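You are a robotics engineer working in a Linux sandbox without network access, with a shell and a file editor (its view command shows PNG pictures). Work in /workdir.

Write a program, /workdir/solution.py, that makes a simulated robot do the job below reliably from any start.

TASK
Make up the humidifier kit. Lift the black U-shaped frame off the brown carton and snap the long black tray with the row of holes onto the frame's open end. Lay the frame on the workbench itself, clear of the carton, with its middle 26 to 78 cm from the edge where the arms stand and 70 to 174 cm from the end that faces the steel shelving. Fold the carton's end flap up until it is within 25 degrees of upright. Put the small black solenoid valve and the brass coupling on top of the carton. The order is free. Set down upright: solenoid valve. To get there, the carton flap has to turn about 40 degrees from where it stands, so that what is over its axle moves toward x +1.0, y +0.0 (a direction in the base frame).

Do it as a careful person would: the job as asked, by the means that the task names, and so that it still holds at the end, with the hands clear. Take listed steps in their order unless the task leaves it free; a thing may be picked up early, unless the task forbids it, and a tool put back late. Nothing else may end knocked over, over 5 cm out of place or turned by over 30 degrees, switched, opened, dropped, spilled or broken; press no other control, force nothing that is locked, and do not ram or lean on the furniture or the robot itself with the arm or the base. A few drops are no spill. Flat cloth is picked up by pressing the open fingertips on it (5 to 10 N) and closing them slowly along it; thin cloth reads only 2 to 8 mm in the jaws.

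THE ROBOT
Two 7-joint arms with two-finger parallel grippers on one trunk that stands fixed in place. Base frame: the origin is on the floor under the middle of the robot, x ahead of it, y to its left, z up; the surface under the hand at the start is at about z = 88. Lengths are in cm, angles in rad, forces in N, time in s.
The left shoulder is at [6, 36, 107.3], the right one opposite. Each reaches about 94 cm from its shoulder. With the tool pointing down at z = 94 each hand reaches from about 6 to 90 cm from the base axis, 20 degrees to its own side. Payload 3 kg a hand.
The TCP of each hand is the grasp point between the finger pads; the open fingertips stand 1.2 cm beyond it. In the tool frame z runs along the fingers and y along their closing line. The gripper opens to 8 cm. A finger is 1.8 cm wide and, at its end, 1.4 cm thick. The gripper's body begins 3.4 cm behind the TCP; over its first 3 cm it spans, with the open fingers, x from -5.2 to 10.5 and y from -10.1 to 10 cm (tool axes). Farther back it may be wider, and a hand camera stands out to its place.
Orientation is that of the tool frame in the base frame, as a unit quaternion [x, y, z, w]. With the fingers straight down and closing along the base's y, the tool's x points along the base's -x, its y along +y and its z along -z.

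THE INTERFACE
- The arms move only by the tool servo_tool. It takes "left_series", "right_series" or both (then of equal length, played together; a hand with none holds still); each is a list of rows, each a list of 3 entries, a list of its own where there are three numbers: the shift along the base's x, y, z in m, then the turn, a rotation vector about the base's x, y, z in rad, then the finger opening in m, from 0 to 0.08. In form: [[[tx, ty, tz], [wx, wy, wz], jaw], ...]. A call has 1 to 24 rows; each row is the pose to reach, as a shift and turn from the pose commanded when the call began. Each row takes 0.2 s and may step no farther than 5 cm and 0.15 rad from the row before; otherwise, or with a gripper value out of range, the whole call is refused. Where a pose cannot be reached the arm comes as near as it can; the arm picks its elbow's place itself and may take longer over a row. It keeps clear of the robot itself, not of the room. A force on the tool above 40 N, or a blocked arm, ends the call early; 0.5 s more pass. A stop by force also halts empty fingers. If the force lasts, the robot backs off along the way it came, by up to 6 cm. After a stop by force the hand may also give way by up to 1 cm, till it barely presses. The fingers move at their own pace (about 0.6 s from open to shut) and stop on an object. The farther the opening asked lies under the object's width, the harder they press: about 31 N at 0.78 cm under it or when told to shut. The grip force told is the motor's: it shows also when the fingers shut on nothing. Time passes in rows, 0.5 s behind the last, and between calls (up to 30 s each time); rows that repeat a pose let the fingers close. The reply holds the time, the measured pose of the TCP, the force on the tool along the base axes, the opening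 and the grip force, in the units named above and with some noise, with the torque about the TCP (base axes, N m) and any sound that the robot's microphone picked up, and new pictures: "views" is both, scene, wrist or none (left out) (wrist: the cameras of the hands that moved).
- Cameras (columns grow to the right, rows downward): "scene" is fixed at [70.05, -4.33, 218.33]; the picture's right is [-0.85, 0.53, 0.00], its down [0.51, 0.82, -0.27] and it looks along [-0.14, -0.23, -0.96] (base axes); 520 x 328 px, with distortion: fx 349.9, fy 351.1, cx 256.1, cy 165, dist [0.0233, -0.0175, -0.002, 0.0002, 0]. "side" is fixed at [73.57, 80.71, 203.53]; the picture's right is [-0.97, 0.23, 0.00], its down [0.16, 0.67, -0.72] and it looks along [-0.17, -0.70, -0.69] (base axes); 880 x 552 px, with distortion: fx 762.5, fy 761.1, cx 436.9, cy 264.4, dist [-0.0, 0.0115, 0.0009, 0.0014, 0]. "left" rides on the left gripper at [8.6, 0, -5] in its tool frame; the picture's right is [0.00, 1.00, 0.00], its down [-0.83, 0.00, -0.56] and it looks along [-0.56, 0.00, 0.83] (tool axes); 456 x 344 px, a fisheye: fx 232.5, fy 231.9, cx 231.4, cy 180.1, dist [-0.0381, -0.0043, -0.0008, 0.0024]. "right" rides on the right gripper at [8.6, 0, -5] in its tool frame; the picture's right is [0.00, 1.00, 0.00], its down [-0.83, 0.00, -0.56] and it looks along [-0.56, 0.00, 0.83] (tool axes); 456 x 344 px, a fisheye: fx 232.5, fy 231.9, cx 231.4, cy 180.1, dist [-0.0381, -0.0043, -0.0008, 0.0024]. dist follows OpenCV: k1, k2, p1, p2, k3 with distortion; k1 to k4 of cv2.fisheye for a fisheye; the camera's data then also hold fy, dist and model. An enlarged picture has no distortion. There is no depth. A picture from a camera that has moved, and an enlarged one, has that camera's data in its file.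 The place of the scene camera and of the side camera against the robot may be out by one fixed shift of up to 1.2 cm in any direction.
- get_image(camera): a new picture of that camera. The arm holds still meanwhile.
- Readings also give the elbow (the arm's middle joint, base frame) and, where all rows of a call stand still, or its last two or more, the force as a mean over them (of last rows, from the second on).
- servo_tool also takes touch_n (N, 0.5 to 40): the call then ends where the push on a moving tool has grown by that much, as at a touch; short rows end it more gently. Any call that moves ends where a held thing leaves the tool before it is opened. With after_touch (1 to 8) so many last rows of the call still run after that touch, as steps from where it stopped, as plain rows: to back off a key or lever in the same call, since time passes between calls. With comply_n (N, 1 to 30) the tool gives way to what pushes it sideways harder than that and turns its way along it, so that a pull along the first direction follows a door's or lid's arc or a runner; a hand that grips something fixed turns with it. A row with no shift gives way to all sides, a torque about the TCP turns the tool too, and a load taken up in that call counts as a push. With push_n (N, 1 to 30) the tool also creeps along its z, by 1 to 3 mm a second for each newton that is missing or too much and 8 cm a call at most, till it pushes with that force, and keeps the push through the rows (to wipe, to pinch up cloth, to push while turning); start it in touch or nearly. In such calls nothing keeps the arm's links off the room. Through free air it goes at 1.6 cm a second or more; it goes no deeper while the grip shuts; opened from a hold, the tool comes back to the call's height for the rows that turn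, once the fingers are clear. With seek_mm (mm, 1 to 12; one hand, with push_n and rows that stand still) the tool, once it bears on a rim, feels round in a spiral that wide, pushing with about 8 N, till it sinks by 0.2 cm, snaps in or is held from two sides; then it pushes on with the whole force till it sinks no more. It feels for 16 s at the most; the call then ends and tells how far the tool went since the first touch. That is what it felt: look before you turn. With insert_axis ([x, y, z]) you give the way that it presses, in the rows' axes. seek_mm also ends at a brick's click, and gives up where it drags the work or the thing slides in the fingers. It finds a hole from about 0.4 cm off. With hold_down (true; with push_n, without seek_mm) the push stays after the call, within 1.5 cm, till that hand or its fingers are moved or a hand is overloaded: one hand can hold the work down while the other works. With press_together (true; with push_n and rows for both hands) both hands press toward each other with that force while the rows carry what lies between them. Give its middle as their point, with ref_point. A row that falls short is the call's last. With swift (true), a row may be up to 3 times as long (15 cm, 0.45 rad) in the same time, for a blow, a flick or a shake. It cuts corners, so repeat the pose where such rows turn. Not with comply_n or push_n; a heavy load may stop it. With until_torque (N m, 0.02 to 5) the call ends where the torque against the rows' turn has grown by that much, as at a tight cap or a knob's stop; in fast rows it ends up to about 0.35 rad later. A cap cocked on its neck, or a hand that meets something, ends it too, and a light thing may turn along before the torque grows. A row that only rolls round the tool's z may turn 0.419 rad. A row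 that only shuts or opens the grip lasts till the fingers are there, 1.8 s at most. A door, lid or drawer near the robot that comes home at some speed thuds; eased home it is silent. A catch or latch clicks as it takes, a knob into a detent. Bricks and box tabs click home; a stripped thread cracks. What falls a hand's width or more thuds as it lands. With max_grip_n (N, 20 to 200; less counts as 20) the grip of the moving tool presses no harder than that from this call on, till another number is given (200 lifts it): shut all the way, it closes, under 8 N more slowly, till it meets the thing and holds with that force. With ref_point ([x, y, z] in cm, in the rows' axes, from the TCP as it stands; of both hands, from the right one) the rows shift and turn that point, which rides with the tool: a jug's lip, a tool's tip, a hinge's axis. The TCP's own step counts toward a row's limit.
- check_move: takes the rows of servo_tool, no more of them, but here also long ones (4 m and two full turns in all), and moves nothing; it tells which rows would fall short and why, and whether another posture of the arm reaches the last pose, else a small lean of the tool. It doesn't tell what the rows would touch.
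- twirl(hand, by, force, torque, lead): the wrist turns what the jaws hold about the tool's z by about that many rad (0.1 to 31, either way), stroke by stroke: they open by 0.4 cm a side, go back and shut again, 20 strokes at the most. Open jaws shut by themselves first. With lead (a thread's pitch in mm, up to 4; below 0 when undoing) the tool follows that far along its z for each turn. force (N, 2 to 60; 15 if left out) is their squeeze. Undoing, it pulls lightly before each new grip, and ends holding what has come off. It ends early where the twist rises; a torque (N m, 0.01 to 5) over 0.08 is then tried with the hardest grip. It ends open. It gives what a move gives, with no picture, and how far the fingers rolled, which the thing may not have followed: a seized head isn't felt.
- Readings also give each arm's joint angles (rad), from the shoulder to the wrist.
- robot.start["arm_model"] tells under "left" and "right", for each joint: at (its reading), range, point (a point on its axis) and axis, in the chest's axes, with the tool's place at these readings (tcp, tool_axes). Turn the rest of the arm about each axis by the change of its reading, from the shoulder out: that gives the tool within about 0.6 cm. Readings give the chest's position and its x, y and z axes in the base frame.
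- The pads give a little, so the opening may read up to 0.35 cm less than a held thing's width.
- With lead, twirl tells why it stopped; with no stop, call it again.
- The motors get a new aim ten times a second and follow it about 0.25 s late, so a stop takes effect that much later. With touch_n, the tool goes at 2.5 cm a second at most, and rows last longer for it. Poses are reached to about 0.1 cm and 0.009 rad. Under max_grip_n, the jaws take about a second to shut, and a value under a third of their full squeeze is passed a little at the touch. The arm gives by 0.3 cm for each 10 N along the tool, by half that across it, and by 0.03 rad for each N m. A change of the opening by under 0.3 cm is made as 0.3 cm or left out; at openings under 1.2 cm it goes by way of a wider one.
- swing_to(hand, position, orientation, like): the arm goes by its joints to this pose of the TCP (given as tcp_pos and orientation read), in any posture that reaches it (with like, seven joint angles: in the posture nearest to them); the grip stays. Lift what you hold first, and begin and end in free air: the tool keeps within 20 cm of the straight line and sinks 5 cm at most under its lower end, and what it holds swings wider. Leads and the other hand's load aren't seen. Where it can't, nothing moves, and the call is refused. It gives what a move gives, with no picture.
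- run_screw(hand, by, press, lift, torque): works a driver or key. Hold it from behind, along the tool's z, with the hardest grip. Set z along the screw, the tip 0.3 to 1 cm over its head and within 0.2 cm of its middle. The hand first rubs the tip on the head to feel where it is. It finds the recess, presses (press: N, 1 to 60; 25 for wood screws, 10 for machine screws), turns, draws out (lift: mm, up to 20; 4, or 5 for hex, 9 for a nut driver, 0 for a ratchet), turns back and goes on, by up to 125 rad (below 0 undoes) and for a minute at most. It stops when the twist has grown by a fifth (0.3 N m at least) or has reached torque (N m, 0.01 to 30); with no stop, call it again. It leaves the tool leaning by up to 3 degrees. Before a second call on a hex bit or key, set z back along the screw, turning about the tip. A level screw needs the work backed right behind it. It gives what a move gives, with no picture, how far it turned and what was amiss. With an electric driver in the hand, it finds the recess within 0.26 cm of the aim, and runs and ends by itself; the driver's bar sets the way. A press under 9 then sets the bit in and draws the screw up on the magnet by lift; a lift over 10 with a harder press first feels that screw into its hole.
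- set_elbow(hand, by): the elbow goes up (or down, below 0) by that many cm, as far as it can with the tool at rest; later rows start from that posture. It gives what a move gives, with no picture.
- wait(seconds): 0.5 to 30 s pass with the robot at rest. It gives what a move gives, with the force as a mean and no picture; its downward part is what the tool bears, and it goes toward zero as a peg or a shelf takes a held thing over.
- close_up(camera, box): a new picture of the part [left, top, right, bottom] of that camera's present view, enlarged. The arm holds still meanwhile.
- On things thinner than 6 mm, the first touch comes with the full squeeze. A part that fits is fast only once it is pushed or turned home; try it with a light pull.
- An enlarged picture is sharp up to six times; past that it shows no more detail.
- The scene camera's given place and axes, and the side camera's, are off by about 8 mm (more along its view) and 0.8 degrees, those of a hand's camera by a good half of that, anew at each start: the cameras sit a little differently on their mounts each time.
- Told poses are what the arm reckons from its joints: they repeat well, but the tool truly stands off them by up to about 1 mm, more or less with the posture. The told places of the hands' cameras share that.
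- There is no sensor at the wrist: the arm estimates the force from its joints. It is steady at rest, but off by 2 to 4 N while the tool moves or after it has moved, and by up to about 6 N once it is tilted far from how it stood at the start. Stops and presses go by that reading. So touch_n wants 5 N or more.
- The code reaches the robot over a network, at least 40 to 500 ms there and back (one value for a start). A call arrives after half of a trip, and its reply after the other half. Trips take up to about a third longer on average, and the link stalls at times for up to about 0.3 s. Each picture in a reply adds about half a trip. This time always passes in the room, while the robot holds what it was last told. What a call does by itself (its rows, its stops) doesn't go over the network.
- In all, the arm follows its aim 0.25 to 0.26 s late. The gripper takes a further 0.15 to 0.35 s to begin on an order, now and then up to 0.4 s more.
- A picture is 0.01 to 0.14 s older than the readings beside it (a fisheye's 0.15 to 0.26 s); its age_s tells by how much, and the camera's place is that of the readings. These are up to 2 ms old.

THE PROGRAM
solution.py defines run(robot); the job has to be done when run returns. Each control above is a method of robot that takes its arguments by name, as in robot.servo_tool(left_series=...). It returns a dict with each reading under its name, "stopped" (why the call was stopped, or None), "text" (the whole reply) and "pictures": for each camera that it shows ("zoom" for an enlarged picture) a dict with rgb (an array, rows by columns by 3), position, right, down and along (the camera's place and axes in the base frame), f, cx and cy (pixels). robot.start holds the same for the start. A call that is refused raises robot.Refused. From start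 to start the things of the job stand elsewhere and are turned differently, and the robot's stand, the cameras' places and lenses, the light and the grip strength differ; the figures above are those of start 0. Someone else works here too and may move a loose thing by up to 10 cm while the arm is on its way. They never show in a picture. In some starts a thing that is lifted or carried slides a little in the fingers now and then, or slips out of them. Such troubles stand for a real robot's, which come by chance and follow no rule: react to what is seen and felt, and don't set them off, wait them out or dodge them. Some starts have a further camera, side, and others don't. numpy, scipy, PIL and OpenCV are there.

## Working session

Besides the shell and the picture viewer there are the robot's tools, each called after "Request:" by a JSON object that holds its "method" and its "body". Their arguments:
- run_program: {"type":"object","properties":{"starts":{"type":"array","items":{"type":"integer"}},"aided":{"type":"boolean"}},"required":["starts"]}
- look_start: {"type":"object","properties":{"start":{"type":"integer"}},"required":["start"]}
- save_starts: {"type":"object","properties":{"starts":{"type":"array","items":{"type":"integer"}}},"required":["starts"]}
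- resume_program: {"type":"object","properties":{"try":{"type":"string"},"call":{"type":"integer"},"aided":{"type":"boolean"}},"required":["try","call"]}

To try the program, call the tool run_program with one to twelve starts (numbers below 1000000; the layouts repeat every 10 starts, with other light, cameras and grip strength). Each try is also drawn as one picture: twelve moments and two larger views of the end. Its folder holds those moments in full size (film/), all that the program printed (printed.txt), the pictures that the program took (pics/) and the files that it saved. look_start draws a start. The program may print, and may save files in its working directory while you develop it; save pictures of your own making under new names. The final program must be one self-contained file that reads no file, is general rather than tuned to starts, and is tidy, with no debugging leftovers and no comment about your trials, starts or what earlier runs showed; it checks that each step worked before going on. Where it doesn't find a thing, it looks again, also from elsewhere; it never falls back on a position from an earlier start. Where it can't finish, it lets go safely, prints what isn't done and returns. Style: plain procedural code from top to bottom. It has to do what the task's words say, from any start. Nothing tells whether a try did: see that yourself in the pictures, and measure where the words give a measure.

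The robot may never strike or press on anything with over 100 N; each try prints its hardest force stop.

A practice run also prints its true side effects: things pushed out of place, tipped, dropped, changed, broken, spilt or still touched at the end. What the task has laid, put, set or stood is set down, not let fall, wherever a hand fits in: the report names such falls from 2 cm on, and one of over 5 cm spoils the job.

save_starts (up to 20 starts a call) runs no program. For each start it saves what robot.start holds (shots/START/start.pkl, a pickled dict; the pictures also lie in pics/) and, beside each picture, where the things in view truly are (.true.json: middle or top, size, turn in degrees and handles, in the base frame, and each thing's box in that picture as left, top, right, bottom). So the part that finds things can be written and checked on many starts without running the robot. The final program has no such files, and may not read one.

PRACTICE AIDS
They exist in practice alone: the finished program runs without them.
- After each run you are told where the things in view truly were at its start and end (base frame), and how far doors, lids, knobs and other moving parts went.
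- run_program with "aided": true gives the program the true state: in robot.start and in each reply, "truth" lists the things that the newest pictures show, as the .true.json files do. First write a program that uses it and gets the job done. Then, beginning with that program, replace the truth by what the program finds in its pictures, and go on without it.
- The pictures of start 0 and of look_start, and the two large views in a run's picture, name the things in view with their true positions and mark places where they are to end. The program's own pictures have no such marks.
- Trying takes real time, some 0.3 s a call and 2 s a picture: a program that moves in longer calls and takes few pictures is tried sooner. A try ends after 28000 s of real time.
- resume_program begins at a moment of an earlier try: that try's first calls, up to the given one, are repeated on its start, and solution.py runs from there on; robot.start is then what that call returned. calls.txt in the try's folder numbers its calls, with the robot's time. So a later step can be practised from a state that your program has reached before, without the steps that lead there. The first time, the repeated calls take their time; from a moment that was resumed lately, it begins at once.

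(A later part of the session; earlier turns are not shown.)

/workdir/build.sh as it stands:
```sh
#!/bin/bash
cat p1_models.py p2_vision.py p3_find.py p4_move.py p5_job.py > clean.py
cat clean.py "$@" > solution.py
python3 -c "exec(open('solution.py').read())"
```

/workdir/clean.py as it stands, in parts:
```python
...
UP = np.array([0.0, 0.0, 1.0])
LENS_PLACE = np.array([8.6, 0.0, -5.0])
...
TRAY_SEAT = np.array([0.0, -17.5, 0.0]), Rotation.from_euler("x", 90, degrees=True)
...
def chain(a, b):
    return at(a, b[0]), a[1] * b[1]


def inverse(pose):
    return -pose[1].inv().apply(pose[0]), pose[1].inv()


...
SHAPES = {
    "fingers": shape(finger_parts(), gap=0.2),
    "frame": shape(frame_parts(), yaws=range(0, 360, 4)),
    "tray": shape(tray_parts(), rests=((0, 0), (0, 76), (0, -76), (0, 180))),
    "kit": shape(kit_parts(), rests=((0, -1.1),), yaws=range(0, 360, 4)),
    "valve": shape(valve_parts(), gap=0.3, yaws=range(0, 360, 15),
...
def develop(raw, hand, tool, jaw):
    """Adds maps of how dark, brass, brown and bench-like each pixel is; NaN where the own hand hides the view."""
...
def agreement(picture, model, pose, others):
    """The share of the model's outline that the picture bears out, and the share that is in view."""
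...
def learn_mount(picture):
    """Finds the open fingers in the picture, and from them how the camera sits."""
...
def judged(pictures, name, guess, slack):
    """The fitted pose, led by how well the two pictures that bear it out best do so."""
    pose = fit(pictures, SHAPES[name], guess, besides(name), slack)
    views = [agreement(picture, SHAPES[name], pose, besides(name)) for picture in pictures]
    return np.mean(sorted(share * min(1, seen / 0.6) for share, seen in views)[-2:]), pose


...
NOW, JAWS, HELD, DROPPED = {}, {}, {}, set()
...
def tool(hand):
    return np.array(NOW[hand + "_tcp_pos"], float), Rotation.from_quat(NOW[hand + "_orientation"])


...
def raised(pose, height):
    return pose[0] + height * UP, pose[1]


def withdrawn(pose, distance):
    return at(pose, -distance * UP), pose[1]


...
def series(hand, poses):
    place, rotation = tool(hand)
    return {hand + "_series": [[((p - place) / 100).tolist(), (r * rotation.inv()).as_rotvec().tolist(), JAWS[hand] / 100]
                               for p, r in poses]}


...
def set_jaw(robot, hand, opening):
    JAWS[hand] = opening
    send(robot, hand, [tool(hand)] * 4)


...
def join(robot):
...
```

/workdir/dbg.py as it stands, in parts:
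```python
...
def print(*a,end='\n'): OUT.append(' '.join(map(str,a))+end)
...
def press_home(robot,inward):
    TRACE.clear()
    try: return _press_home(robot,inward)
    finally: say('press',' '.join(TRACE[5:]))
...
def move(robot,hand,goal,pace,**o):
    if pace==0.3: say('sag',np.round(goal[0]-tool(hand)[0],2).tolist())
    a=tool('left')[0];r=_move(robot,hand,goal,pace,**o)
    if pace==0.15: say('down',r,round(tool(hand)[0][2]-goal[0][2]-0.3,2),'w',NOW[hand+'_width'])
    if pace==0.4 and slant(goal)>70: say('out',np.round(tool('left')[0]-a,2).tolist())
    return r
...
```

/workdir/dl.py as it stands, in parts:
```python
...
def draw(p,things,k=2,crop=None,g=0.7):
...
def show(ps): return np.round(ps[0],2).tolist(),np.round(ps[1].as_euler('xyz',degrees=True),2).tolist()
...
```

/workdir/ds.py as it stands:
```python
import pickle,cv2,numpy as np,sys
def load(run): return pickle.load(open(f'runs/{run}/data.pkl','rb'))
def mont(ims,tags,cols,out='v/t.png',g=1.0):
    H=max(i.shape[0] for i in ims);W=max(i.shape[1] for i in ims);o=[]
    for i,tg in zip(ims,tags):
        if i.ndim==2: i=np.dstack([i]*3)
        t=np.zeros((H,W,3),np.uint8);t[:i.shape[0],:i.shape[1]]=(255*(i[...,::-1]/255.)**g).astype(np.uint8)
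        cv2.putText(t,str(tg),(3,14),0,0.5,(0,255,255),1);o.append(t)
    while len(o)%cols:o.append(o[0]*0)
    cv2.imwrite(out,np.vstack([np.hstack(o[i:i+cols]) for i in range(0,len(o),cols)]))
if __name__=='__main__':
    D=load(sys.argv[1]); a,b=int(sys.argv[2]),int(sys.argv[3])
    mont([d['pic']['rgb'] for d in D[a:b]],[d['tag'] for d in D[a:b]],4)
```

```bash
cd /workdir; for r in 060_start81 061_start81 062_start81 063_start81; do echo == $r; ls runs/$r; ls runs/$r/pics | head -40 | tr '\n' ' '; echo; done; cat runs/061_start81/printed.txt | tail -30; cat runs/062_start81/printed.txt | tail -14;  cat runs/063_start81/printed.txt | tail -14; sed -n 140,185p runs/060_start81/calls.txt | cut -c1-200
```

```text
== 060_start81
calls.txt
film
film.png
pics
printed.txt
solution.py
000_left.json 000_left.png 000_right.json 000_right.png 000_scene.json 000_scene.png 000_side.json 000_side.png 008_left.json 008_left.png 010_right.json 010_right.png 016_left.json 016_left.png 020_left.json 020_left.png 027_left.json 027_left.png 032_left.json 032_left.png 040_right.json 040_right.png 046_right.json 046_right.png 053_right.json 053_right.png 057_right.json 057_right.png 063_right.json 063_right.png 068_right.json 068_right.png 072_right.json 072_right.png 077_right.json 077_right.png 091_right.json 091_right.png 096_right.json 096_right.png 
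== 061_start81
calls.txt
data.pkl
film
film.png
log.txt
pics
printed.txt
solution.py
186_left.json 186_left.png 187_right.json 187_right.png 206_left.json 206_left.png 207_right.json 207_right.png 213_left.json 213_left.png 214_right.json 214_right.png 
== 062_start81
calls.txt
data.pkl
film
film.png
log.txt
pics
printed.txt
solution.py
187_left.json 187_left.png 188_right.json 188_right.png 207_left.json 207_left.png 208_right.json 208_right.png 213_left.json 213_left.png 214_right.json 214_right.png 
== 063_start81
calls.txt
data.pkl
film
film.png
log.txt
pics
printed.txt
solution.py
187_right.json 187_right.png 187_scene.json 187_scene.png 206_right.json 206_right.png 206_scene.json 206_scene.png 208_right.json 208_right.png 208_scene.json 208_scene.png 210_right.json 210_right.png 210_scene.json 210_scene.png 212_right.json 212_right.png 212_scene.json 212_scene.png 214_right.json 214_right.png 214_scene.json 214_scene.png 216_right.json 216_right.png 216_scene.json 216_scene.png 218_right.json 218_right.png 218_scene.json 218_scene.png 
0.25 [-1.  0.  2.] [0.3 0.1 0. ] [-0.23 36.49  1.98] 4.5 None
0.25 [2. 1. 1.] [0.3 0.1 0. ] [-0.23 36.27  2.04] 4.5 None
0.25 [ 0. -2.  0.] [0.3 0.1 0. ] [-0.2  36.05  2.06] 4.5 None
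0.25 [-1. -1.  2.] [0.4 0.1 0. ] [-0.22 35.74  2.06] 4.5 None
0.25 [-1. -0.  1.] [0.3 0.1 0. ] [-0.22 35.52  2.  ] 4.5 None
0.25 [-1. -0.  2.] [0.3 0.1 0. ] [-0.22 35.3   2.04] 4.5 None
0.25 [-0. -3.  2.] [0.4 0.1 0. ] [-0.2  35.2   1.96] 4.5 None
0.25 [ 0. -9.  2.] [-0.2 -0.1 -0.1] [-0.21 35.19  2.02] 4.5 None
0.25 [ 1. -5.  3.] [ 0.6  0.3 -0.3] [-0.22 35.22  2.01] 4.5 None
0.25 [ -0. -16.   1.] [-0.1  0.1 -0.2] [-0.22 35.19  2.02] 4.5 None
0.25 [  0. -14.  -1.] [-0.4  0.3 -0.3] [-0.24 35.2   1.98] 4.5 None
0.25 [  1. -16.   2.] [ 0.4  0.2 -0.2] [-0.28 35.19  2.  ] 4.5 None
0.25 [  0. -23.  -0.] [ 0.1  0.1 -0.1] [-0.29 35.15  2.01] 4.5 None
0.25 [ -1. -23.   1.] [ 0.   0.2 -0.2] [-0.29 35.08  2.03] 4.5 None
-1.26 [-0. -7.  2.] [-0.   0.3 -0.2] [-0.23 35.06  2.03] 4.5 None
-0.34 [-0. -4.  2.] [ 0.1  0.4 -0.1] [-0.23 35.1   1.97] 4.5 None
-0.14 [-1. -2.  3.] [ 0.1  0.4 -0.1] [-0.28 35.1   2.02] 4.5 None
True
[1.2, 2.0, -2.7] [0.48, 0.26, 0.0] [ 48.05  16.34 107.7 ] None
[1.1, 1.9, -2.8] [0.48, 0.26, 0.0] [ 48.05  16.33 107.69] None
[1.2, 2.1, -1.7] [0.07, 0.31, -0.19] [ 48.06  16.34 107.76] None
[1.2, 2.0, -1.4] [0.07, 0.27, -0.15] [ 48.05  16.36 107.77] None
0.25 [ -1. -11.   1.] [-0.1  0.1 -0.2] [-0.24 35.2   2.04] 4.5 None
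0.25 [  1. -10.   1.] [ 0.6  0.2 -0.2] [-0.2  35.19  2.  ] 4.5 None
0.25 [  0. -17.   0.] [-0.2  0.2 -0.2] [-0.22 35.16  2.08] 4.5 None
0.25 [  0. -18.   1.] [ 0.2  0.3 -0.2] [-0.21 35.19  2.  ] 4.5 None
0.25 [  0. -23.   0.] [ 0.2  0.2 -0.2] [-0.29 35.14  2.07] 4.5 None
0.25 [ -0. -23.   2.] [ 0.1  0.2 -0.2] [-0.26 35.09  2.07] 4.5 heard: snap
-1.28 [-0. -8. -0.] [-0.   0.4 -0.2] [-0.24 35.1   2.  ] 4.5 None
-0.43 [ 0. -1.  0.] [ 0.1  0.3 -0.2] [-0.23 35.12  1.95] 4.5 None
-0.05 [ 1. -1. -0.] [ 0.1  0.3 -0.2] [-0.22 35.12  1.96] 4.5 None
True
[0.7, 1.7, -3.0] [0.52, 0.22, -0.01] [ 48.06  16.36 107.66] None
[0.8, 2.0, -3.1] [0.48, 0.23, -0.01] [ 48.06  16.36 107.65] None
[0.7, 1.6, -3.1] [0.52, 0.22, -0.01] [ 48.06  16.35 107.65] None
[0.5, 1.8, -3.6] [0.5, 0.17, -0.06] [ 48.06  16.36 107.66] None
before F [48.3, -0.9, 105.6] [102.6, 108.5] T [48.2, -20.1, 105.7] [102.1, 109.2] 90 R [48.25, -20.46, 105.75] [90.3, -0.1, 179.8] L [48.06, 16.31, 107.72] [-179.5, 0.2, -179.9] 3.02 45.6 [-0.2, -1.3, 1.6] 0.34 []
True
pressed F [48.3, -0.9, 105.6] [102.6, 108.5] T [48.2, -18.4, 105.7] [102.1, 109.2] 90 R [48.25, -18.74, 105.73] [90.2, -0.1, 179.3] L [48.03, 16.35, 107.7] [-179.7, 0.1, 179.9] 3.02 45.7 [1.7, -4.6, 2.8] 0.2 []
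open F [48.4, -0.9, 105.5] [102.5, 108.4] T [48.3, -18.4, 105.5] [101.8, 109.1] 90 R [48.21, -18.67, 105.74] [90.2, -0.1, 179.8] L [48.06, 16.34, 107.65] [-179.8, 0.5, -179.9] 3.02 45.9 [-1.1, -0.7, 2.0] 0.47 []
follow F [48.4, -0.9, 105.5] [102.5, 108.4] T [48.3, -18.4, 105.5] [101.8, 109.1] 90 R [48.46, -18.72, 105.6] [90.2, -0.1, 179.8] L [48.06, 16.34, 107.65] [-179.7, 0.5, -179.9] 3.02 45.5 [-1.3, -0.9, 1.6] 0.51 []
out[] F [48.4, -0.9, 105.5] [102.5, 108.4] T [48.3, -18.4, 105.5] [101.8, 109.1] 90 R [48.45, -19.7, 105.58] [90.0, 0.4, 179.8] L [48.06, 16.34, 107.65] [-179.7, 0.5, -179.9] 3.02 46.2 [-0.9, 0.4, 2.1] 0.5 []
out[] F [48.4, -0.9, 105.5] [102.5, 108.4] T [48.3, -18.4, 105.5] [101.8, 109.1] 90 R [48.47, -20.76, 105.58] [90.0, 0.4, 179.8] L [48.06, 16.34, 107.65] [-179.8, 0.5, -179.9] 3.02 45.5 [-1.1, 0.7, 2.2] 0.53 []
out[] F [48.4, -0.9, 105.5] [102.5, 108.4] T [48.3, -18.4, 105.5] [101.8, 109.1] 90 R [48.53, -21.71, 105.57] [90.0, 0.4, 179.8] L [48.06, 16.34, 107.65] [-179.8, 0.5, -179.9] 3.02 45.9 [0.1, 0.9, 3.9] 0.53 []
out[] F [48.4, -0.9, 105.5] [102.5, 108.4] T [48.3, -18.4, 105.5] [101.8, 109.1] 90 R [48.48, -22.74, 105.57] [90.0, 0.4, 179.8] L [48.06, 16.34, 107.65] [-179.7, 0.5, -179.9] 3.02 46.5 [-1.6, 1.7, 3.6] 0.52 []
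140 205.1 s check_move
141 206.5 s servo_tool
142 207.5 s servo_tool
143 208.6 s servo_tool
144 211.6 s servo_tool
145 213.8 s servo_tool
146 215.3 s servo_tool
147 215.4 s check_move
148 219.4 s servo_tool
149 219.4 s check_move
150 220.6 s servo_tool
151 221.4 s servo_tool
152 222.1 s servo_tool
153 222.9 s servo_tool
154 223.7 s servo_tool
155 224.5 s servo_tool
156 225.2 s servo_tool
157 226.0 s servo_tool
158 226.8 s servo_tool
159 227.5 s servo_tool
160 228.3 s servo_tool
161 229.3 s servo_tool
162 230.2 s servo_tool
163 231.2 s servo_tool
164 232.2 s servo_tool
165 233.2 s servo_tool
166 234.1 s servo_tool
167 235.1 s servo_tool
168 236.1 s servo_tool
169 237.0 s servo_tool
170 238.0 s servo_tool
171 239.0 s servo_tool
172 239.9 s servo_tool
173 240.9 s servo_tool
174 241.9 s servo_tool
175 242.8 s servo_tool
176 243.8 s servo_tool
177 244.8 s servo_tool
178 246.6 s servo_tool
179 247.3 s servo_tool
180 250.1 s servo_tool
181 251.5 s servo_tool
182 251.5 s check_move
183 255.5 s servo_tool
184 256.0 s check_move
185 260.8 s servo_tool
```

```bash
cd /workdir; cat runs/063_start81/pics/208_right.json; cat > rp.py <<'EOF'
import json
from PIL import Image
exec(open('dl.py').read().split("if __name__")[0])
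CAMROT=Rotation.from_matrix(np.column_stack([[0,1,0],[-0.829,0,-0.559],[-0.559,0,0.829]]))
def rawpic(run,name,jaw=8):
    j=json.load(open(f'runs/{run}/pics/{name}.json'));raw=dict(j);raw['rgb']=np.array(Image.open(f'runs/{run}/pics/{name}.png').convert('RGB'))
    cam=np.array(j['position'],float),Rotation.from_matrix(np.column_stack([j['right'],j['down'],j['along']]))
    t=chain(cam,inverse((LENS_PLACE,CAMROT)))
    return develop(raw,name.split('_')[1],t,jaw)
EOF
cat > t40.py <<'EOF'
exec(open('rp.py').read())
for n in ('008_left','010_right'): print(learn_mount(rawpic('060_start81',n)))
ims=[];tags=[]
for run,n,jaw in [('063_start81','206_right',4.5),('063_start81','208_right',8),('063_start81','210_right',8),('063_start81','214_right',8),('063_start81','218_right',8),('062_start81','214_right',8),('061_start81','214_right',8),('061_start81','208_right',4.5)]:
    try:p=rawpic(run,n,jaw)
    except FileNotFoundError: p=rawpic(run,'207_right',jaw)
    g=(np.array([48.3,-18.4,105.5]),TRAY_SEAT[1])
    s,ps=judged([p],'tray',g,np.array([0.5,0.3,0.8,3,3,1.5]))
    print(run,n,show(p['tool']),round(s,2),show(ps),agreement(p,SHAPES['tray'],ps,{}))
    ims.append(draw(p,{'tray':ps},k=1,g=0.5));tags.append(run[:3]+n)
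mont(ims,tags,4)
EOF
python3 t40.py
```

```text
{"position": [39.58, -23.63, 105.79], "right": [0.0012, 0.0039, 1.0], "down": [0.8261, -0.5635, 0.0012], "along": [0.5635, 0.8261, -0.004], "f": 232.5, "cx": 231.4, "cy": 180.1, "fy": 231.9, "dist": [-0.0381, -0.0043, -0.0008, 0.0024], "model": "fisheye", "age_s": 0.196}0.5694022418783723
0.632966460083886
063_start81 206_right ([48.25, -18.77, 105.75], [90.2, -0.07, 179.19]) 0.15 ([48.46, -18.43, 105.72], [89.5, -0.58, -0.25]) (np.float64(0.25988904167624083), np.float64(0.33678756476509436))
063_start81 208_right ([48.21, -18.68, 105.76], [90.23, -0.07, 179.69]) 0.12 ([48.27, -18.47, 105.54], [90.75, -0.07, 0.4]) (np.float64(0.21329803177804657), np.float64(0.3264248704646299))
063_start81 210_right ([48.47, -18.75, 105.61], [90.21, -0.09, 179.69]) 0.11 ([48.27, -18.53, 105.55], [90.87, -0.37, -0.11]) (np.float64(0.20638152734557194), np.float64(0.33160621761486214))
063_start81 214_right ([48.45, -20.76, 105.61], [90.01, 0.37, 179.63]) 0.22 ([48.4, -18.47, 105.56], [91.01, -0.14, 0.27]) (np.float64(0.2619153391016592), np.float64(0.5077720207227577))
063_start81 218_right ([48.48, -22.75, 105.59], [90.0, 0.37, 179.66]) 0.35 ([48.35, -18.41, 105.55], [90.31, -0.07, 0.3]) (np.float64(0.3464300973074777), np.float64(0.7098445595818144))
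062_start81 214_right ([48.23, -28.87, 105.64], [89.97, 0.37, 179.17]) 0.41 ([48.35, -18.31, 105.53], [89.87, -0.15, 0.13]) (np.float64(0.4074586899899646), np.float64(0.9128205128158318))
061_start81 214_right ([48.2, -28.9, 105.61], [90.21, -0.07, 179.26]) 0.06 ([48.15, -18.22, 105.19], [90.56, 1.05, 0.72]) (np.float64(0.06413792231895404), np.float64(0.9025641025594741))
061_start81 208_right ([48.32, -18.8, 105.73], [90.17, -0.08, 179.31]) 0.13 ([48.54, -18.45, 105.69], [89.49, -0.51, -0.08]) (np.float64(0.23540625852697036), np.float64(0.33678756476509436))
```

View /workdir/v/t.png

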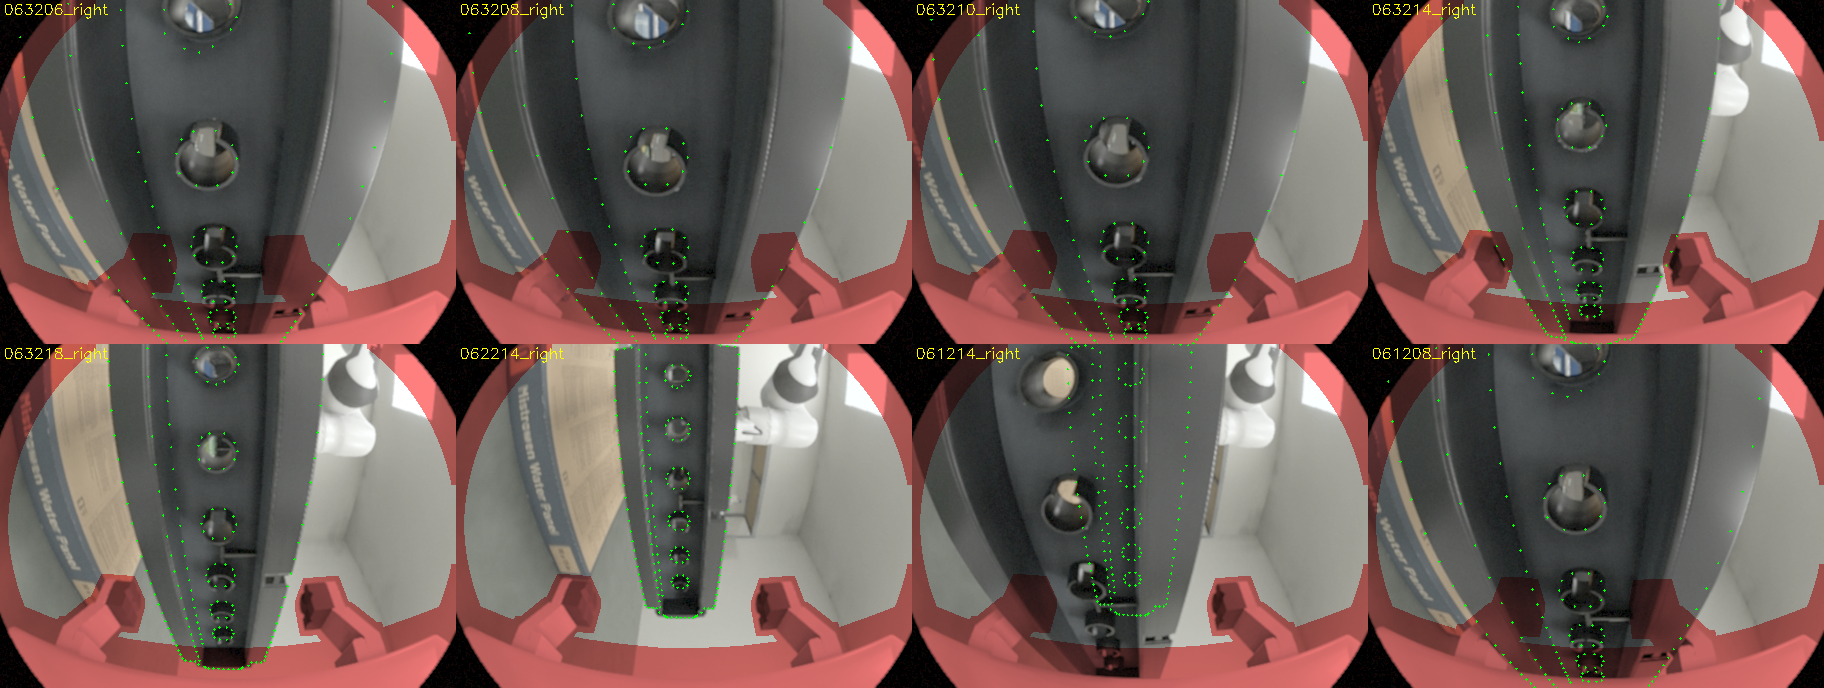

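```bash
cd /workdir; cat > t41.py <<'EOF'
exec(open('rp.py').read())
for n in ('008_left','010_right'): learn_mount(rawpic('060_start81',n))
ims=[];tags=[]
for run,n,jaw in [('063_start81','212_right',8),('063_start81','214_right',8),('063_start81','216_right',8),('063_start81','218_right',8),('062_start81','214_right',8),('060_start81','138_right',8)]:
    try:p=rawpic(run,n,jaw)
    except FileNotFoundError: continue
    im=(255*(p['rgb']/255.)**0.6).astype(np.uint8)
    ims.append(cv2.resize(im[150:330,110:350],None,fx=2.6,fy=2.6,interpolation=cv2.INTER_CUBIC));tags.append(run[:3]+n)
mont(ims,tags,3)
EOF
python3 t41.py; ls runs/060_start81/pics | grep png | tr '\n' ' ' | cut -c1-900
```

```text
000_left.png 000_right.png 000_scene.png 000_side.png 008_left.png 010_right.png 016_left.png 020_left.png 027_left.png 032_left.png 040_right.png 046_right.png 053_right.png 057_right.png 063_right.png 068_right.png 072_right.png 077_right.png 091_right.png 096_right.png 1002_left.png 1006_left.png 100_right.png 1012_left.png 1016_left.png 1020_left.png 1024_left.png 1028_left.png 1034_right.png 1040_right.png 1047_right.png 1051_right.png 1059_left.png 105_right.png 1065_left.png 1072_left.png 1078_right.png 1082_right.png 1087_right.png 1093_right.png 109_right.png 1107_right.png 1111_right.png 1115_right.png 1121_right.png 1137_right.png 1141_right.png 1146_right.png 114_right.png 1152_right.png 1171_right.png 1175_right.png 1179_right.png 1184_right.png 1188_right.png 118_right.png 1194_right.png 1200_right.png 1213_right.png 1217_right.png 1221_right.png 1227_right.png 1244_right.p
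```

View /workdir/v/t.png

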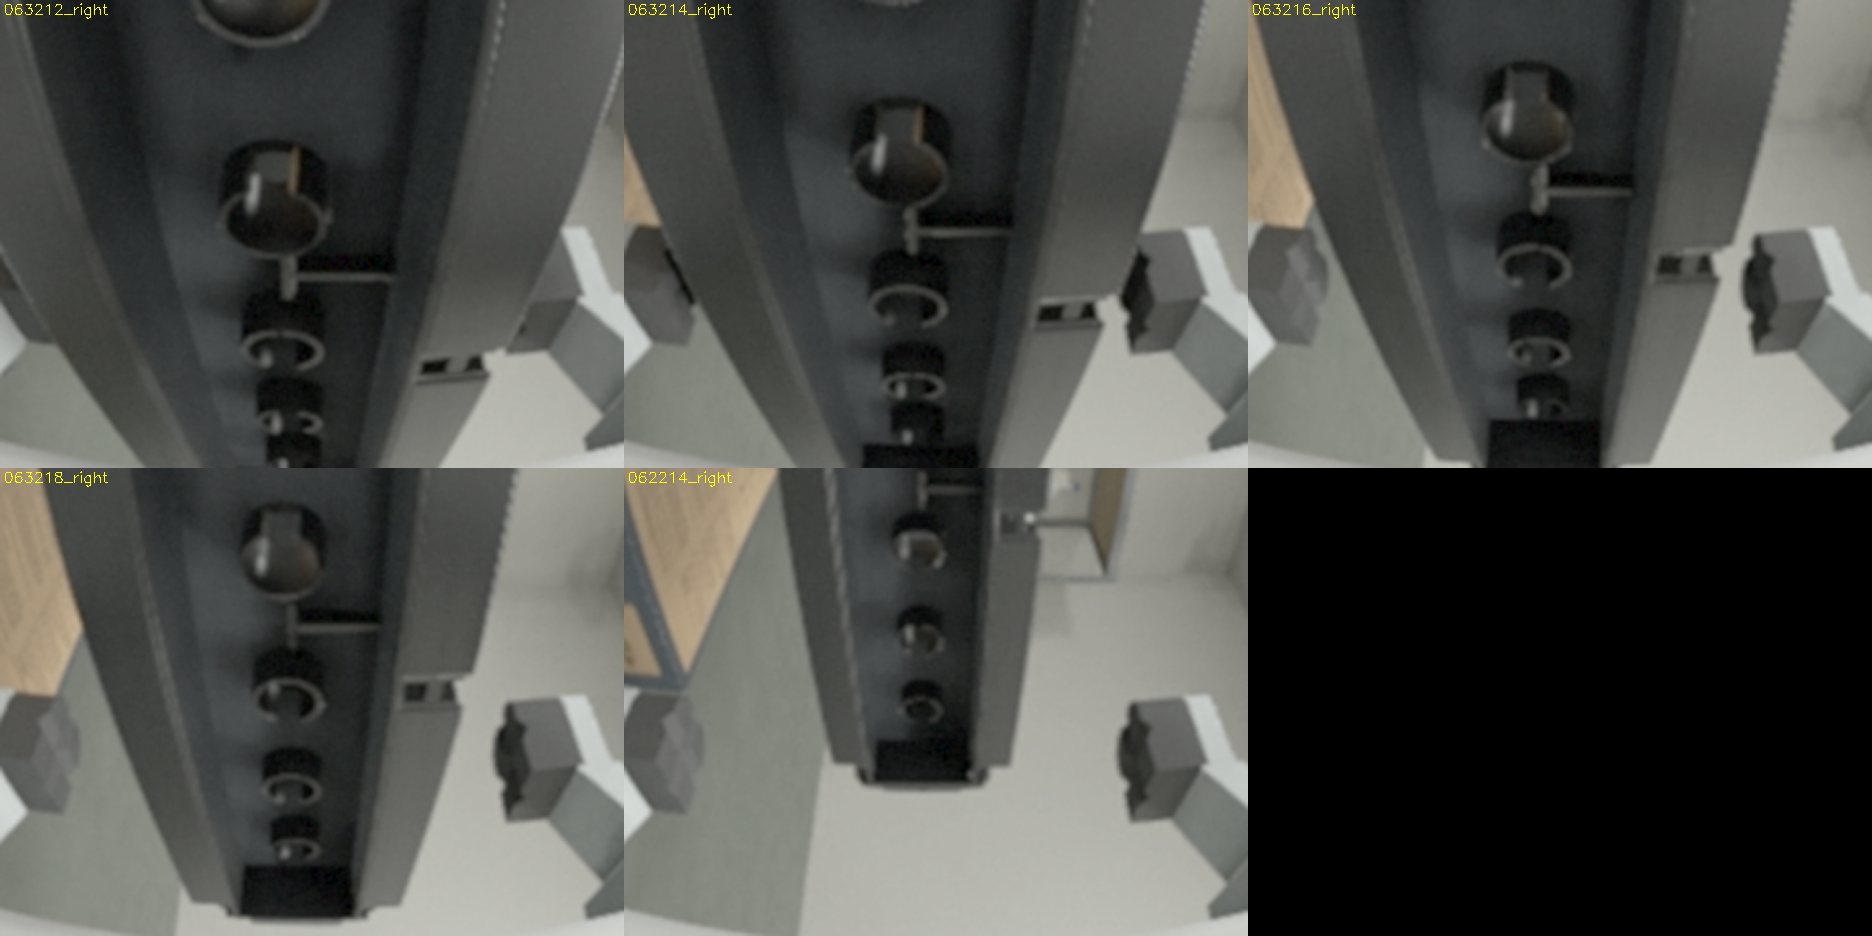

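```bash
cd /workdir; cat > e28.py <<'EOF'

def tell(*a): __import__('sys').stdout.write(' '.join(map(str,a))+'\n')
import re
def _run(robot):
    NOW.update(robot.start);JAWS.update(left=0,right=0)
    def st(tag):
        NOW.update(robot.servo_tool(**series('right',[tool('right')]*2),views='wrist'))
        t=NOW['truth'];t={o['name']:o for o in (t['things'] if isinstance(t,dict) else t)}
        f,y=t.get('new pad frame',{}),t.get('clean distribution tray',{})
        tell(tag,'F',f.get('centre'),'T',y.get('centre'),y.get('tilt'),'R',np.round(tool('right')[0],2),'L',np.round(tool('left')[0],2))
    tell(press_home(robot,tool('right')[1].apply(UP)))
    around_tray = chain(inverse(tool("left")), tool("right"))
    set_jaw(robot, "right", 8);st('open')
    for rise,lim in ((0.3,0.05),(-0.3,0.05),(0.6,0.05),(-0.6,0.05),(1.0,0.05),(0.6,0.6)):
        start=raised(chain(tool("left"), around_tray),rise)
        move(robot,'right',start,0.3);rest=tool('left')[0];o=[]
        for d in np.r_[0.75:2.1:0.15,2.2:4:0.3]:
            move(robot,'right',withdrawn(start,d),1)
            v=tool('left')[0]-rest
            o.append(f"{d:.2f}:{v[1]*100:.0f},{v[2]*100:.0f},{NOW['left_torque'][0]:.1f}"+''.join(re.findall(r'heard.*',NOW['text'])))
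            if abs(v[1])>lim: break
        tell(rise,' '.join(o));st('  end')
        move(robot,'right',start,0.3)
EOF
./build.sh dbg.py e28.py
```

```text
(no output)
```

Request:
{"method": "resume_program", "body": {"try": "060_start81", "call": 160, "aided": true}}

```text
start 81: the program ran to its end; ended at 323 s after 100 calls; force stops 0; side effects: pad frame is still touched; picture: runs/064_start81/film.png
truly, at the start (base frame, cm): new pad frame middle [48.0, -4.8, 95.8], turned 180.0 degrees; grey workbench top [77.0, -35.0, 88.0], turned -90.0 degrees; carton flap middle [26.1, -2.0, 89.7], turned to 45.0 degrees (shut 0.0, open 170.0); brass coupling middle [68.6, -58.8, 89.4], turned -162.0 degrees; water panel carton middle [45.1, -2.0, 90.5], turned 0.0 degrees; solenoid valve middle [74.4, -32.7, 90.9], turned -81.0 degrees; tuck tongue middle [25.1, -2.0, 91.9], turned to -0.0 degrees (shut 0.0, open 95.0); clean distribution tray middle [50.0, -35.0, 90.5], turned 0.0 degrees
truly, at the end (base frame, cm): new pad frame middle [48.4, -0.8, 105.4], turned -180.0 degrees; grey workbench top [77.0, -35.0, 88.0], turned -90.0 degrees; carton flap middle [27.1, -2.0, 90.3], turned to 18.5 degrees (shut 0.0, open 170.0); brass coupling middle [68.6, -58.8, 89.4], turned -162.0 degrees; water panel carton middle [45.3, -2.0, 90.5], turned 0.0 degrees; solenoid valve middle [74.4, -32.7, 90.9], turned -81.0 degrees; clean distribution tray middle [48.4, -18.4, 105.3], turned 0.0 degrees; tuck tongue middle [27.2, -2.0, 92.7], turned to 0.1 degrees (shut 0.0, open 95.0); ink pad middle [60.4, 48.5, 88.6], turned -90.0 degrees; ink pad lid middle [67.8, 48.5, 88.2], turned to 180.0 degrees (shut 0.0, open 180.0)
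truly, parts that move: carton flap turns from 0 (shut) to 170 (open) degrees: 45 at the start, 18.5 to 45 on the way, 18.5 at the end; tuck tongue turns from 0 (shut) to 95 (open) degrees: -0 at the start, -0 to 0.1 on the way, 0.1 at the end; ink pad lid turns from 0 (shut) to 180 (open) degrees: 180 at the start, 180 to 180 on the way, 180 at the end
True
open F [48.4, -0.9, 105.5] T [48.3, -18.4, 105.5] 90 R [ 48.28 -18.65 105.71] L [ 48.06  16.33 107.66]
0.3 0.75:1,0,0.5 0.90:0,0,0.5 1.05:1,0,0.5 1.20:0,0,0.6 1.35:0,0,0.5 1.50:0,0,0.5 1.65:0,0,0.5 1.80:1,1,0.5 1.95:0,1,0.5 2.10:0,0,0.5 2.20:0,0,0.5 2.50:1,0,0.5 2.80:1,1,0.6 3.10:0,1,0.6 3.40:1,0,0.6 3.70:0,0,0.5
  end F [48.4, -0.9, 105.5] T [48.3, -18.4, 105.5] 90 R [ 48.38 -22.48 105.91] L [ 48.06  16.33 107.66]
-0.3 0.75:1,0,0.6 0.90:1,0,0.6 1.05:0,0,0.6 1.20:0,0,0.6 1.35:0,0,0.6 1.50:0,0,0.6 1.65:0,0,0.6 1.80:0,0,0.6 1.95:0,0,0.6 2.10:0,1,0.6 2.20:0,0,0.6 2.50:1,0,0.6 2.80:1,1,0.6 3.10:1,0,0.6 3.40:1,0,0.6 3.70:1,0,0.6
  end F [48.4, -0.9, 105.4] T [48.4, -18.4, 105.4] 90 R [ 48.4  -22.49 105.2 ] L [ 48.06  16.33 107.66]
0.6 0.75:0,0,0.7 0.90:0,0,0.7 1.05:0,0,0.6 1.20:0,1,0.7 1.35:1,1,0.6 1.50:-7,0,0.6
  end F [48.4, -0.9, 105.5] T [48.3, -18.5, 105.5] 90 R [ 48.35 -20.18 106.21] L [ 48.05  16.27 107.65]
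-0.6 0.75:1,-1,0.7 0.90:0,-1,0.7 1.05:0,-1,0.7 1.20:0,0,0.7 1.35:0,-1,0.7 1.50:-4,0,0.7 1.65:-12,-1,0.6
  end F [48.4, -1.0, 105.5] T [48.3, -18.5, 105.5] 90 R [ 48.33 -20.33 105.06] L [ 48.06  16.2  107.69]
1.0 0.75:1,0,0.7 0.90:0,-1,0.7 1.05:0,0,0.6 1.20:0,0,0.7 1.35:0,0,0.7 1.50:-4,0,0.7 1.65:-13,-2,0.6
  end F [48.4, -1.0, 105.4] T [48.4, -18.5, 105.4] 90 R [ 48.4  -20.29 106.58] L [ 48.07  16.18 107.65]
0.6 0.75:1,1,0.7 0.90:0,1,0.6 1.05:0,0,0.6 1.20:0,0,0.6 1.35:-1,0,0.6 1.50:-4,1,0.5 1.65:-12,0,0.5 1.80:-22,-1,0.5 1.95:-38,-3,0.5 2.10:-50,-2,0.3 2.20:-61,-7,0.3
  end F [48.3, -1.5, 105.4] T [48.3, -19.0, 105.3] 90 R [ 48.28 -20.78 106.16] L [ 48.    15.71 107.58]
```

```bash
cd /workdir; cat > e29.py <<'EOF'

def tell(*a): __import__('sys').stdout.write(' '.join(map(str,a))+'\n')
import re
def _run(robot):
    NOW.update(robot.start);JAWS.update(left=0,right=0)
    def st(tag):
        h=re.findall(r'heard.*',NOW['text'])
        NOW.update(robot.servo_tool(**series('right',[tool('right')]*2),views='wrist'))
        t=NOW['truth'];t={o['name']:o for o in (t['things'] if isinstance(t,dict) else t)}
        f,y=t.get('new pad frame',{}),t.get('clean distribution tray',{})
        tell(tag,'F',f.get('centre'),'T',y.get('centre'),y.get('tilt'),'R',np.round(tool('right')[0],2),'L',np.round(tool('left')[0],2),h)
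    tell(press_home(robot,tool('right')[1].apply(UP)))
    around_tray = chain(inverse(tool("left")), tool("right"))
    set_jaw(robot, "right", 8)
    for k in range(3):
        move(robot, "right", chain(tool("left"), around_tray), 0.3);st('in');tell(NOW['right_joint angles'])
        move(robot, "right", withdrawn(tool("right"), 4), 0.4);st('out');tell(NOW['right_joint angles'])
EOF
./build.sh dbg.py e29.py; tail -32 runs/061_start81/calls.txt | tr '\n' ';' | cut -c1-900
```

```text
156 225.2 s servo_tool;157 226.0 s servo_tool;158 226.8 s servo_tool;159 227.5 s servo_tool;160 228.3 s servo_tool;161 228.4 s get_image;162 228.5 s get_image;163 229.5 s servo_tool;164 230.4 s servo_tool;165 231.4 s servo_tool;166 232.4 s servo_tool;167 233.4 s servo_tool;168 234.3 s servo_tool;169 235.3 s servo_tool;170 236.3 s servo_tool;171 237.2 s servo_tool;172 238.2 s servo_tool;173 239.2 s servo_tool;174 240.1 s servo_tool;175 241.1 s servo_tool;176 242.1 s servo_tool;177 243.1 s servo_tool;178 244.0 s servo_tool;179 245.0 s servo_tool;180 245.1 s get_image;181 245.1 s get_image;182 246.9 s servo_tool;183 247.7 s servo_tool;184 250.4 s servo_tool;185 251.8 s servo_tool;186 251.8 s get_image;187 251.9 s get_image;
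```

Request:
{"method": "resume_program", "body": {"try": "060_start81", "call": 160, "aided": true}}

```text
start 81: the program ran to its end; ended at 268 s after 30 calls; force stops 0; side effects: pad frame is still touched; picture: runs/065_start81/film.png
truly, at the start (base frame, cm): new pad frame middle [48.0, -4.8, 95.8], turned 180.0 degrees; grey workbench top [77.0, -35.0, 88.0], turned -90.0 degrees; carton flap middle [26.1, -2.0, 89.7], turned to 45.0 degrees (shut 0.0, open 170.0); brass coupling middle [68.6, -58.8, 89.4], turned -162.0 degrees; water panel carton middle [45.1, -2.0, 90.5], turned 0.0 degrees; solenoid valve middle [74.4, -32.7, 90.9], turned -81.0 degrees; tuck tongue middle [25.1, -2.0, 91.9], turned to -0.0 degrees (shut 0.0, open 95.0); clean distribution tray middle [50.0, -35.0, 90.5], turned 0.0 degrees
truly, at the end (base frame, cm): new pad frame middle [48.4, -0.9, 105.4], turned 180.0 degrees; grey workbench top [77.0, -35.0, 88.0], turned -90.0 degrees; carton flap middle [27.1, -2.0, 90.3], turned to 18.5 degrees (shut 0.0, open 170.0); brass coupling middle [68.6, -58.8, 89.4], turned -162.0 degrees; water panel carton middle [45.3, -2.0, 90.5], turned 0.0 degrees; solenoid valve middle [74.4, -32.7, 90.9], turned -81.0 degrees; clean distribution tray middle [48.4, -18.4, 105.4], turned 0.0 degrees; tuck tongue middle [27.2, -2.0, 92.7], turned to 0.1 degrees (shut 0.0, open 95.0); ink pad middle [60.4, 48.5, 88.6], turned -90.0 degrees; ink pad lid middle [67.8, 48.5, 88.2], turned to 180.0 degrees (shut 0.0, open 180.0)
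truly, parts that move: carton flap turns from 0 (shut) to 170 (open) degrees: 45 at the start, 18.5 to 45 on the way, 18.5 at the end; tuck tongue turns from 0 (shut) to 95 (open) degrees: -0 at the start, -0 to 0.1 on the way, 0.1 at the end; ink pad lid turns from 0 (shut) to 180 (open) degrees: 180 at the start, 180 to 180 on the way, 180 at the end
True
in F [48.4, -0.9, 105.5] T [48.3, -18.4, 105.5] 90 R [ 48.31 -18.75 105.61] L [ 48.06  16.33 107.66] []
[-0.005, -0.012, -0.086, 2.525, 1.503, 1.616, -0.942]
out F [48.4, -0.9, 105.5] T [48.4, -18.4, 105.5] 90 R [ 48.3  -22.76 105.64] L [ 48.06  16.33 107.66] []
[-0.058, 0.0, -0.14, 2.508, 1.417, 1.679, -0.946]
in F [48.4, -0.9, 105.5] T [48.4, -18.4, 105.5] 90 R [ 48.35 -18.75 105.6 ] L [ 48.06  16.33 107.66] []
[-0.005, -0.009, -0.086, 2.524, 1.506, 1.618, -0.953]
out F [48.4, -0.9, 105.5] T [48.4, -18.4, 105.5] 90 R [ 48.36 -22.73 105.56] L [ 48.06  16.33 107.66] []
[-0.059, 0.007, -0.138, 2.505, 1.421, 1.682, -0.956]
in F [48.4, -0.9, 105.5] T [48.4, -18.4, 105.5] 90 R [ 48.39 -18.75 105.56] L [ 48.06  16.33 107.66] []
[-0.007, -0.009, -0.086, 2.524, 1.504, 1.62, -0.953]
out F [48.4, -0.9, 105.4] T [48.4, -18.4, 105.4] 90 R [ 48.29 -22.73 105.55] L [ 48.06  16.33 107.66] []
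[-0.059, 0.005, -0.138, 2.506, 1.421, 1.682, -0.956]
```

Request:
{"method": "resume_program", "body": {"try": "060_start81", "call": 177, "aided": true}}

```text
start 81: the program ran to its end; ended at 282 s after 27 calls; force stops 0; side effects: pad frame is still touched; picture: runs/066_start81/film.png
truly, at the start (base frame, cm): new pad frame middle [48.0, -4.8, 95.8], turned 180.0 degrees; grey workbench top [77.0, -35.0, 88.0], turned -90.0 degrees; carton flap middle [26.1, -2.0, 89.7], turned to 45.0 degrees (shut 0.0, open 170.0); brass coupling middle [68.6, -58.8, 89.4], turned -162.0 degrees; water panel carton middle [45.1, -2.0, 90.5], turned 0.0 degrees; solenoid valve middle [74.4, -32.7, 90.9], turned -81.0 degrees; tuck tongue middle [25.1, -2.0, 91.9], turned to -0.0 degrees (shut 0.0, open 95.0); clean distribution tray middle [50.0, -35.0, 90.5], turned 0.0 degrees
truly, at the end (base frame, cm): new pad frame middle [48.4, -0.9, 105.4], turned 180.0 degrees; grey workbench top [77.0, -35.0, 88.0], turned -90.0 degrees; carton flap middle [27.1, -2.0, 90.3], turned to 18.5 degrees (shut 0.0, open 170.0); brass coupling middle [68.6, -58.8, 89.4], turned -162.0 degrees; water panel carton middle [45.3, -2.0, 90.5], turned 0.0 degrees; solenoid valve middle [74.4, -32.7, 90.9], turned -81.0 degrees; clean distribution tray middle [48.4, -18.4, 105.4], turned 0.0 degrees; tuck tongue middle [27.2, -2.0, 92.7], turned to 0.1 degrees (shut 0.0, open 95.0); ink pad middle [60.4, 48.5, 88.6], turned -90.0 degrees; ink pad lid middle [67.8, 48.5, 88.2], turned to 180.0 degrees (shut 0.0, open 180.0)
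truly, parts that move: carton flap turns from 0 (shut) to 170 (open) degrees: 45 at the start, 18.5 to 45 on the way, 18.5 at the end; tuck tongue turns from 0 (shut) to 95 (open) degrees: -0 at the start, -0 to 0.1 on the way, 0.1 at the end; ink pad lid turns from 0 (shut) to 180 (open) degrees: 180 at the start, 180 to 180 on the way, 180 at the end
False
in F [48.4, -0.9, 105.5] T [48.3, -18.4, 105.5] 90 R [ 48.36 -18.73 105.52] L [ 48.06  16.35 107.67] []
[-0.005, -0.003, -0.086, 2.52, 1.499, 1.623, -0.953]
out F [48.4, -0.9, 105.5] T [48.3, -18.4, 105.5] 90 R [ 48.39 -22.71 105.53] L [ 48.06  16.35 107.67] []
[-0.059, 0.012, -0.138, 2.499, 1.415, 1.686, -0.956]
in F [48.4, -0.9, 105.5] T [48.3, -18.4, 105.5] 90 R [ 48.34 -18.75 105.56] L [ 48.06  16.35 107.67] []
[-0.005, -0.012, -0.084, 2.525, 1.504, 1.614, -0.944]
out F [48.4, -0.9, 105.5] T [48.3, -18.4, 105.5] 90 R [ 48.3  -22.8  105.57] L [ 48.06  16.35 107.67] []
[-0.059, 0.002, -0.138, 2.508, 1.419, 1.679, -0.948]
in F [48.4, -0.9, 105.4] T [48.3, -18.4, 105.4] 90 R [ 48.31 -18.73 105.56] L [ 48.05  16.35 107.67] []
[-0.007, -0.01, -0.084, 2.525, 1.508, 1.618, -0.955]
out F [48.4, -0.9, 105.4] T [48.4, -18.4, 105.4] 90 R [ 48.32 -22.68 105.56] L [ 48.06  16.35 107.67] []
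[-0.059, 0.005, -0.136, 2.508, 1.422, 1.682, -0.956]
```

```bash
cd /workdir; for r in 062 063 064 065; do echo $r; sed -n 176,192p runs/${r}_start81/calls.txt | sed 's/ s servo_tool//; s/ s get_image/p/' | tr '\n' ';'; echo; done; diff <(tail -22 runs/061_start81/solution.py) <(tail -22 runs/062_start81/solution.py)
```

```text
062
176 242.1;177 243.1;178 244.0;179 245.0;180 245.1p;181 245.2p;182 247.0;183 247.7;184 250.3;185 251.7;186 251.7p;187 251.8p;
063
176 243.9;177 244.9;178 245.8;179 246.8;180 248.7;181 249.6;182 250.5;183 251.4;184 252.7;185 253.7;186 254.9;187 255.9;188 257.1;189 258.1;190 259.3;191 260.3;
064
176 243.8;177 244.8;178 246.6;179 247.5;180 248.3;181 249.1;182 249.9;183 250.7;184 251.4;185 252.2;186 252.9;187 253.7;188 254.5;189 255.3;190 256.0;191 256.8;192 257.6;
065
176 243.8;177 244.8;178 246.6;179 247.3;180 248.3;181 250.9;182 251.9;183 255.3;184 256.3;185 259.1;186 260.0;187 263.4;188 264.4;189 267.2;190 268.3;
8c8
<     m=re.search(r'sound.*',NOW['text'])
---
>     m=re.search(r'.*(snap|click|thud|crack|heard).*',NOW['text'])
21c21
<         f();m=re.search(r'sound.*',NOW['text']);tell(NOW['left_wrist_force'],NOW['left_torque'],tool('left')[0],m and m.group(0)[:150])
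---
>         f();m=re.search(r'.*(snap|click|thud|crack|heard).*',NOW['text']);tell(NOW['left_wrist_force'],NOW['left_torque'],tool('left')[0],m and m.group(0)[:150])
```

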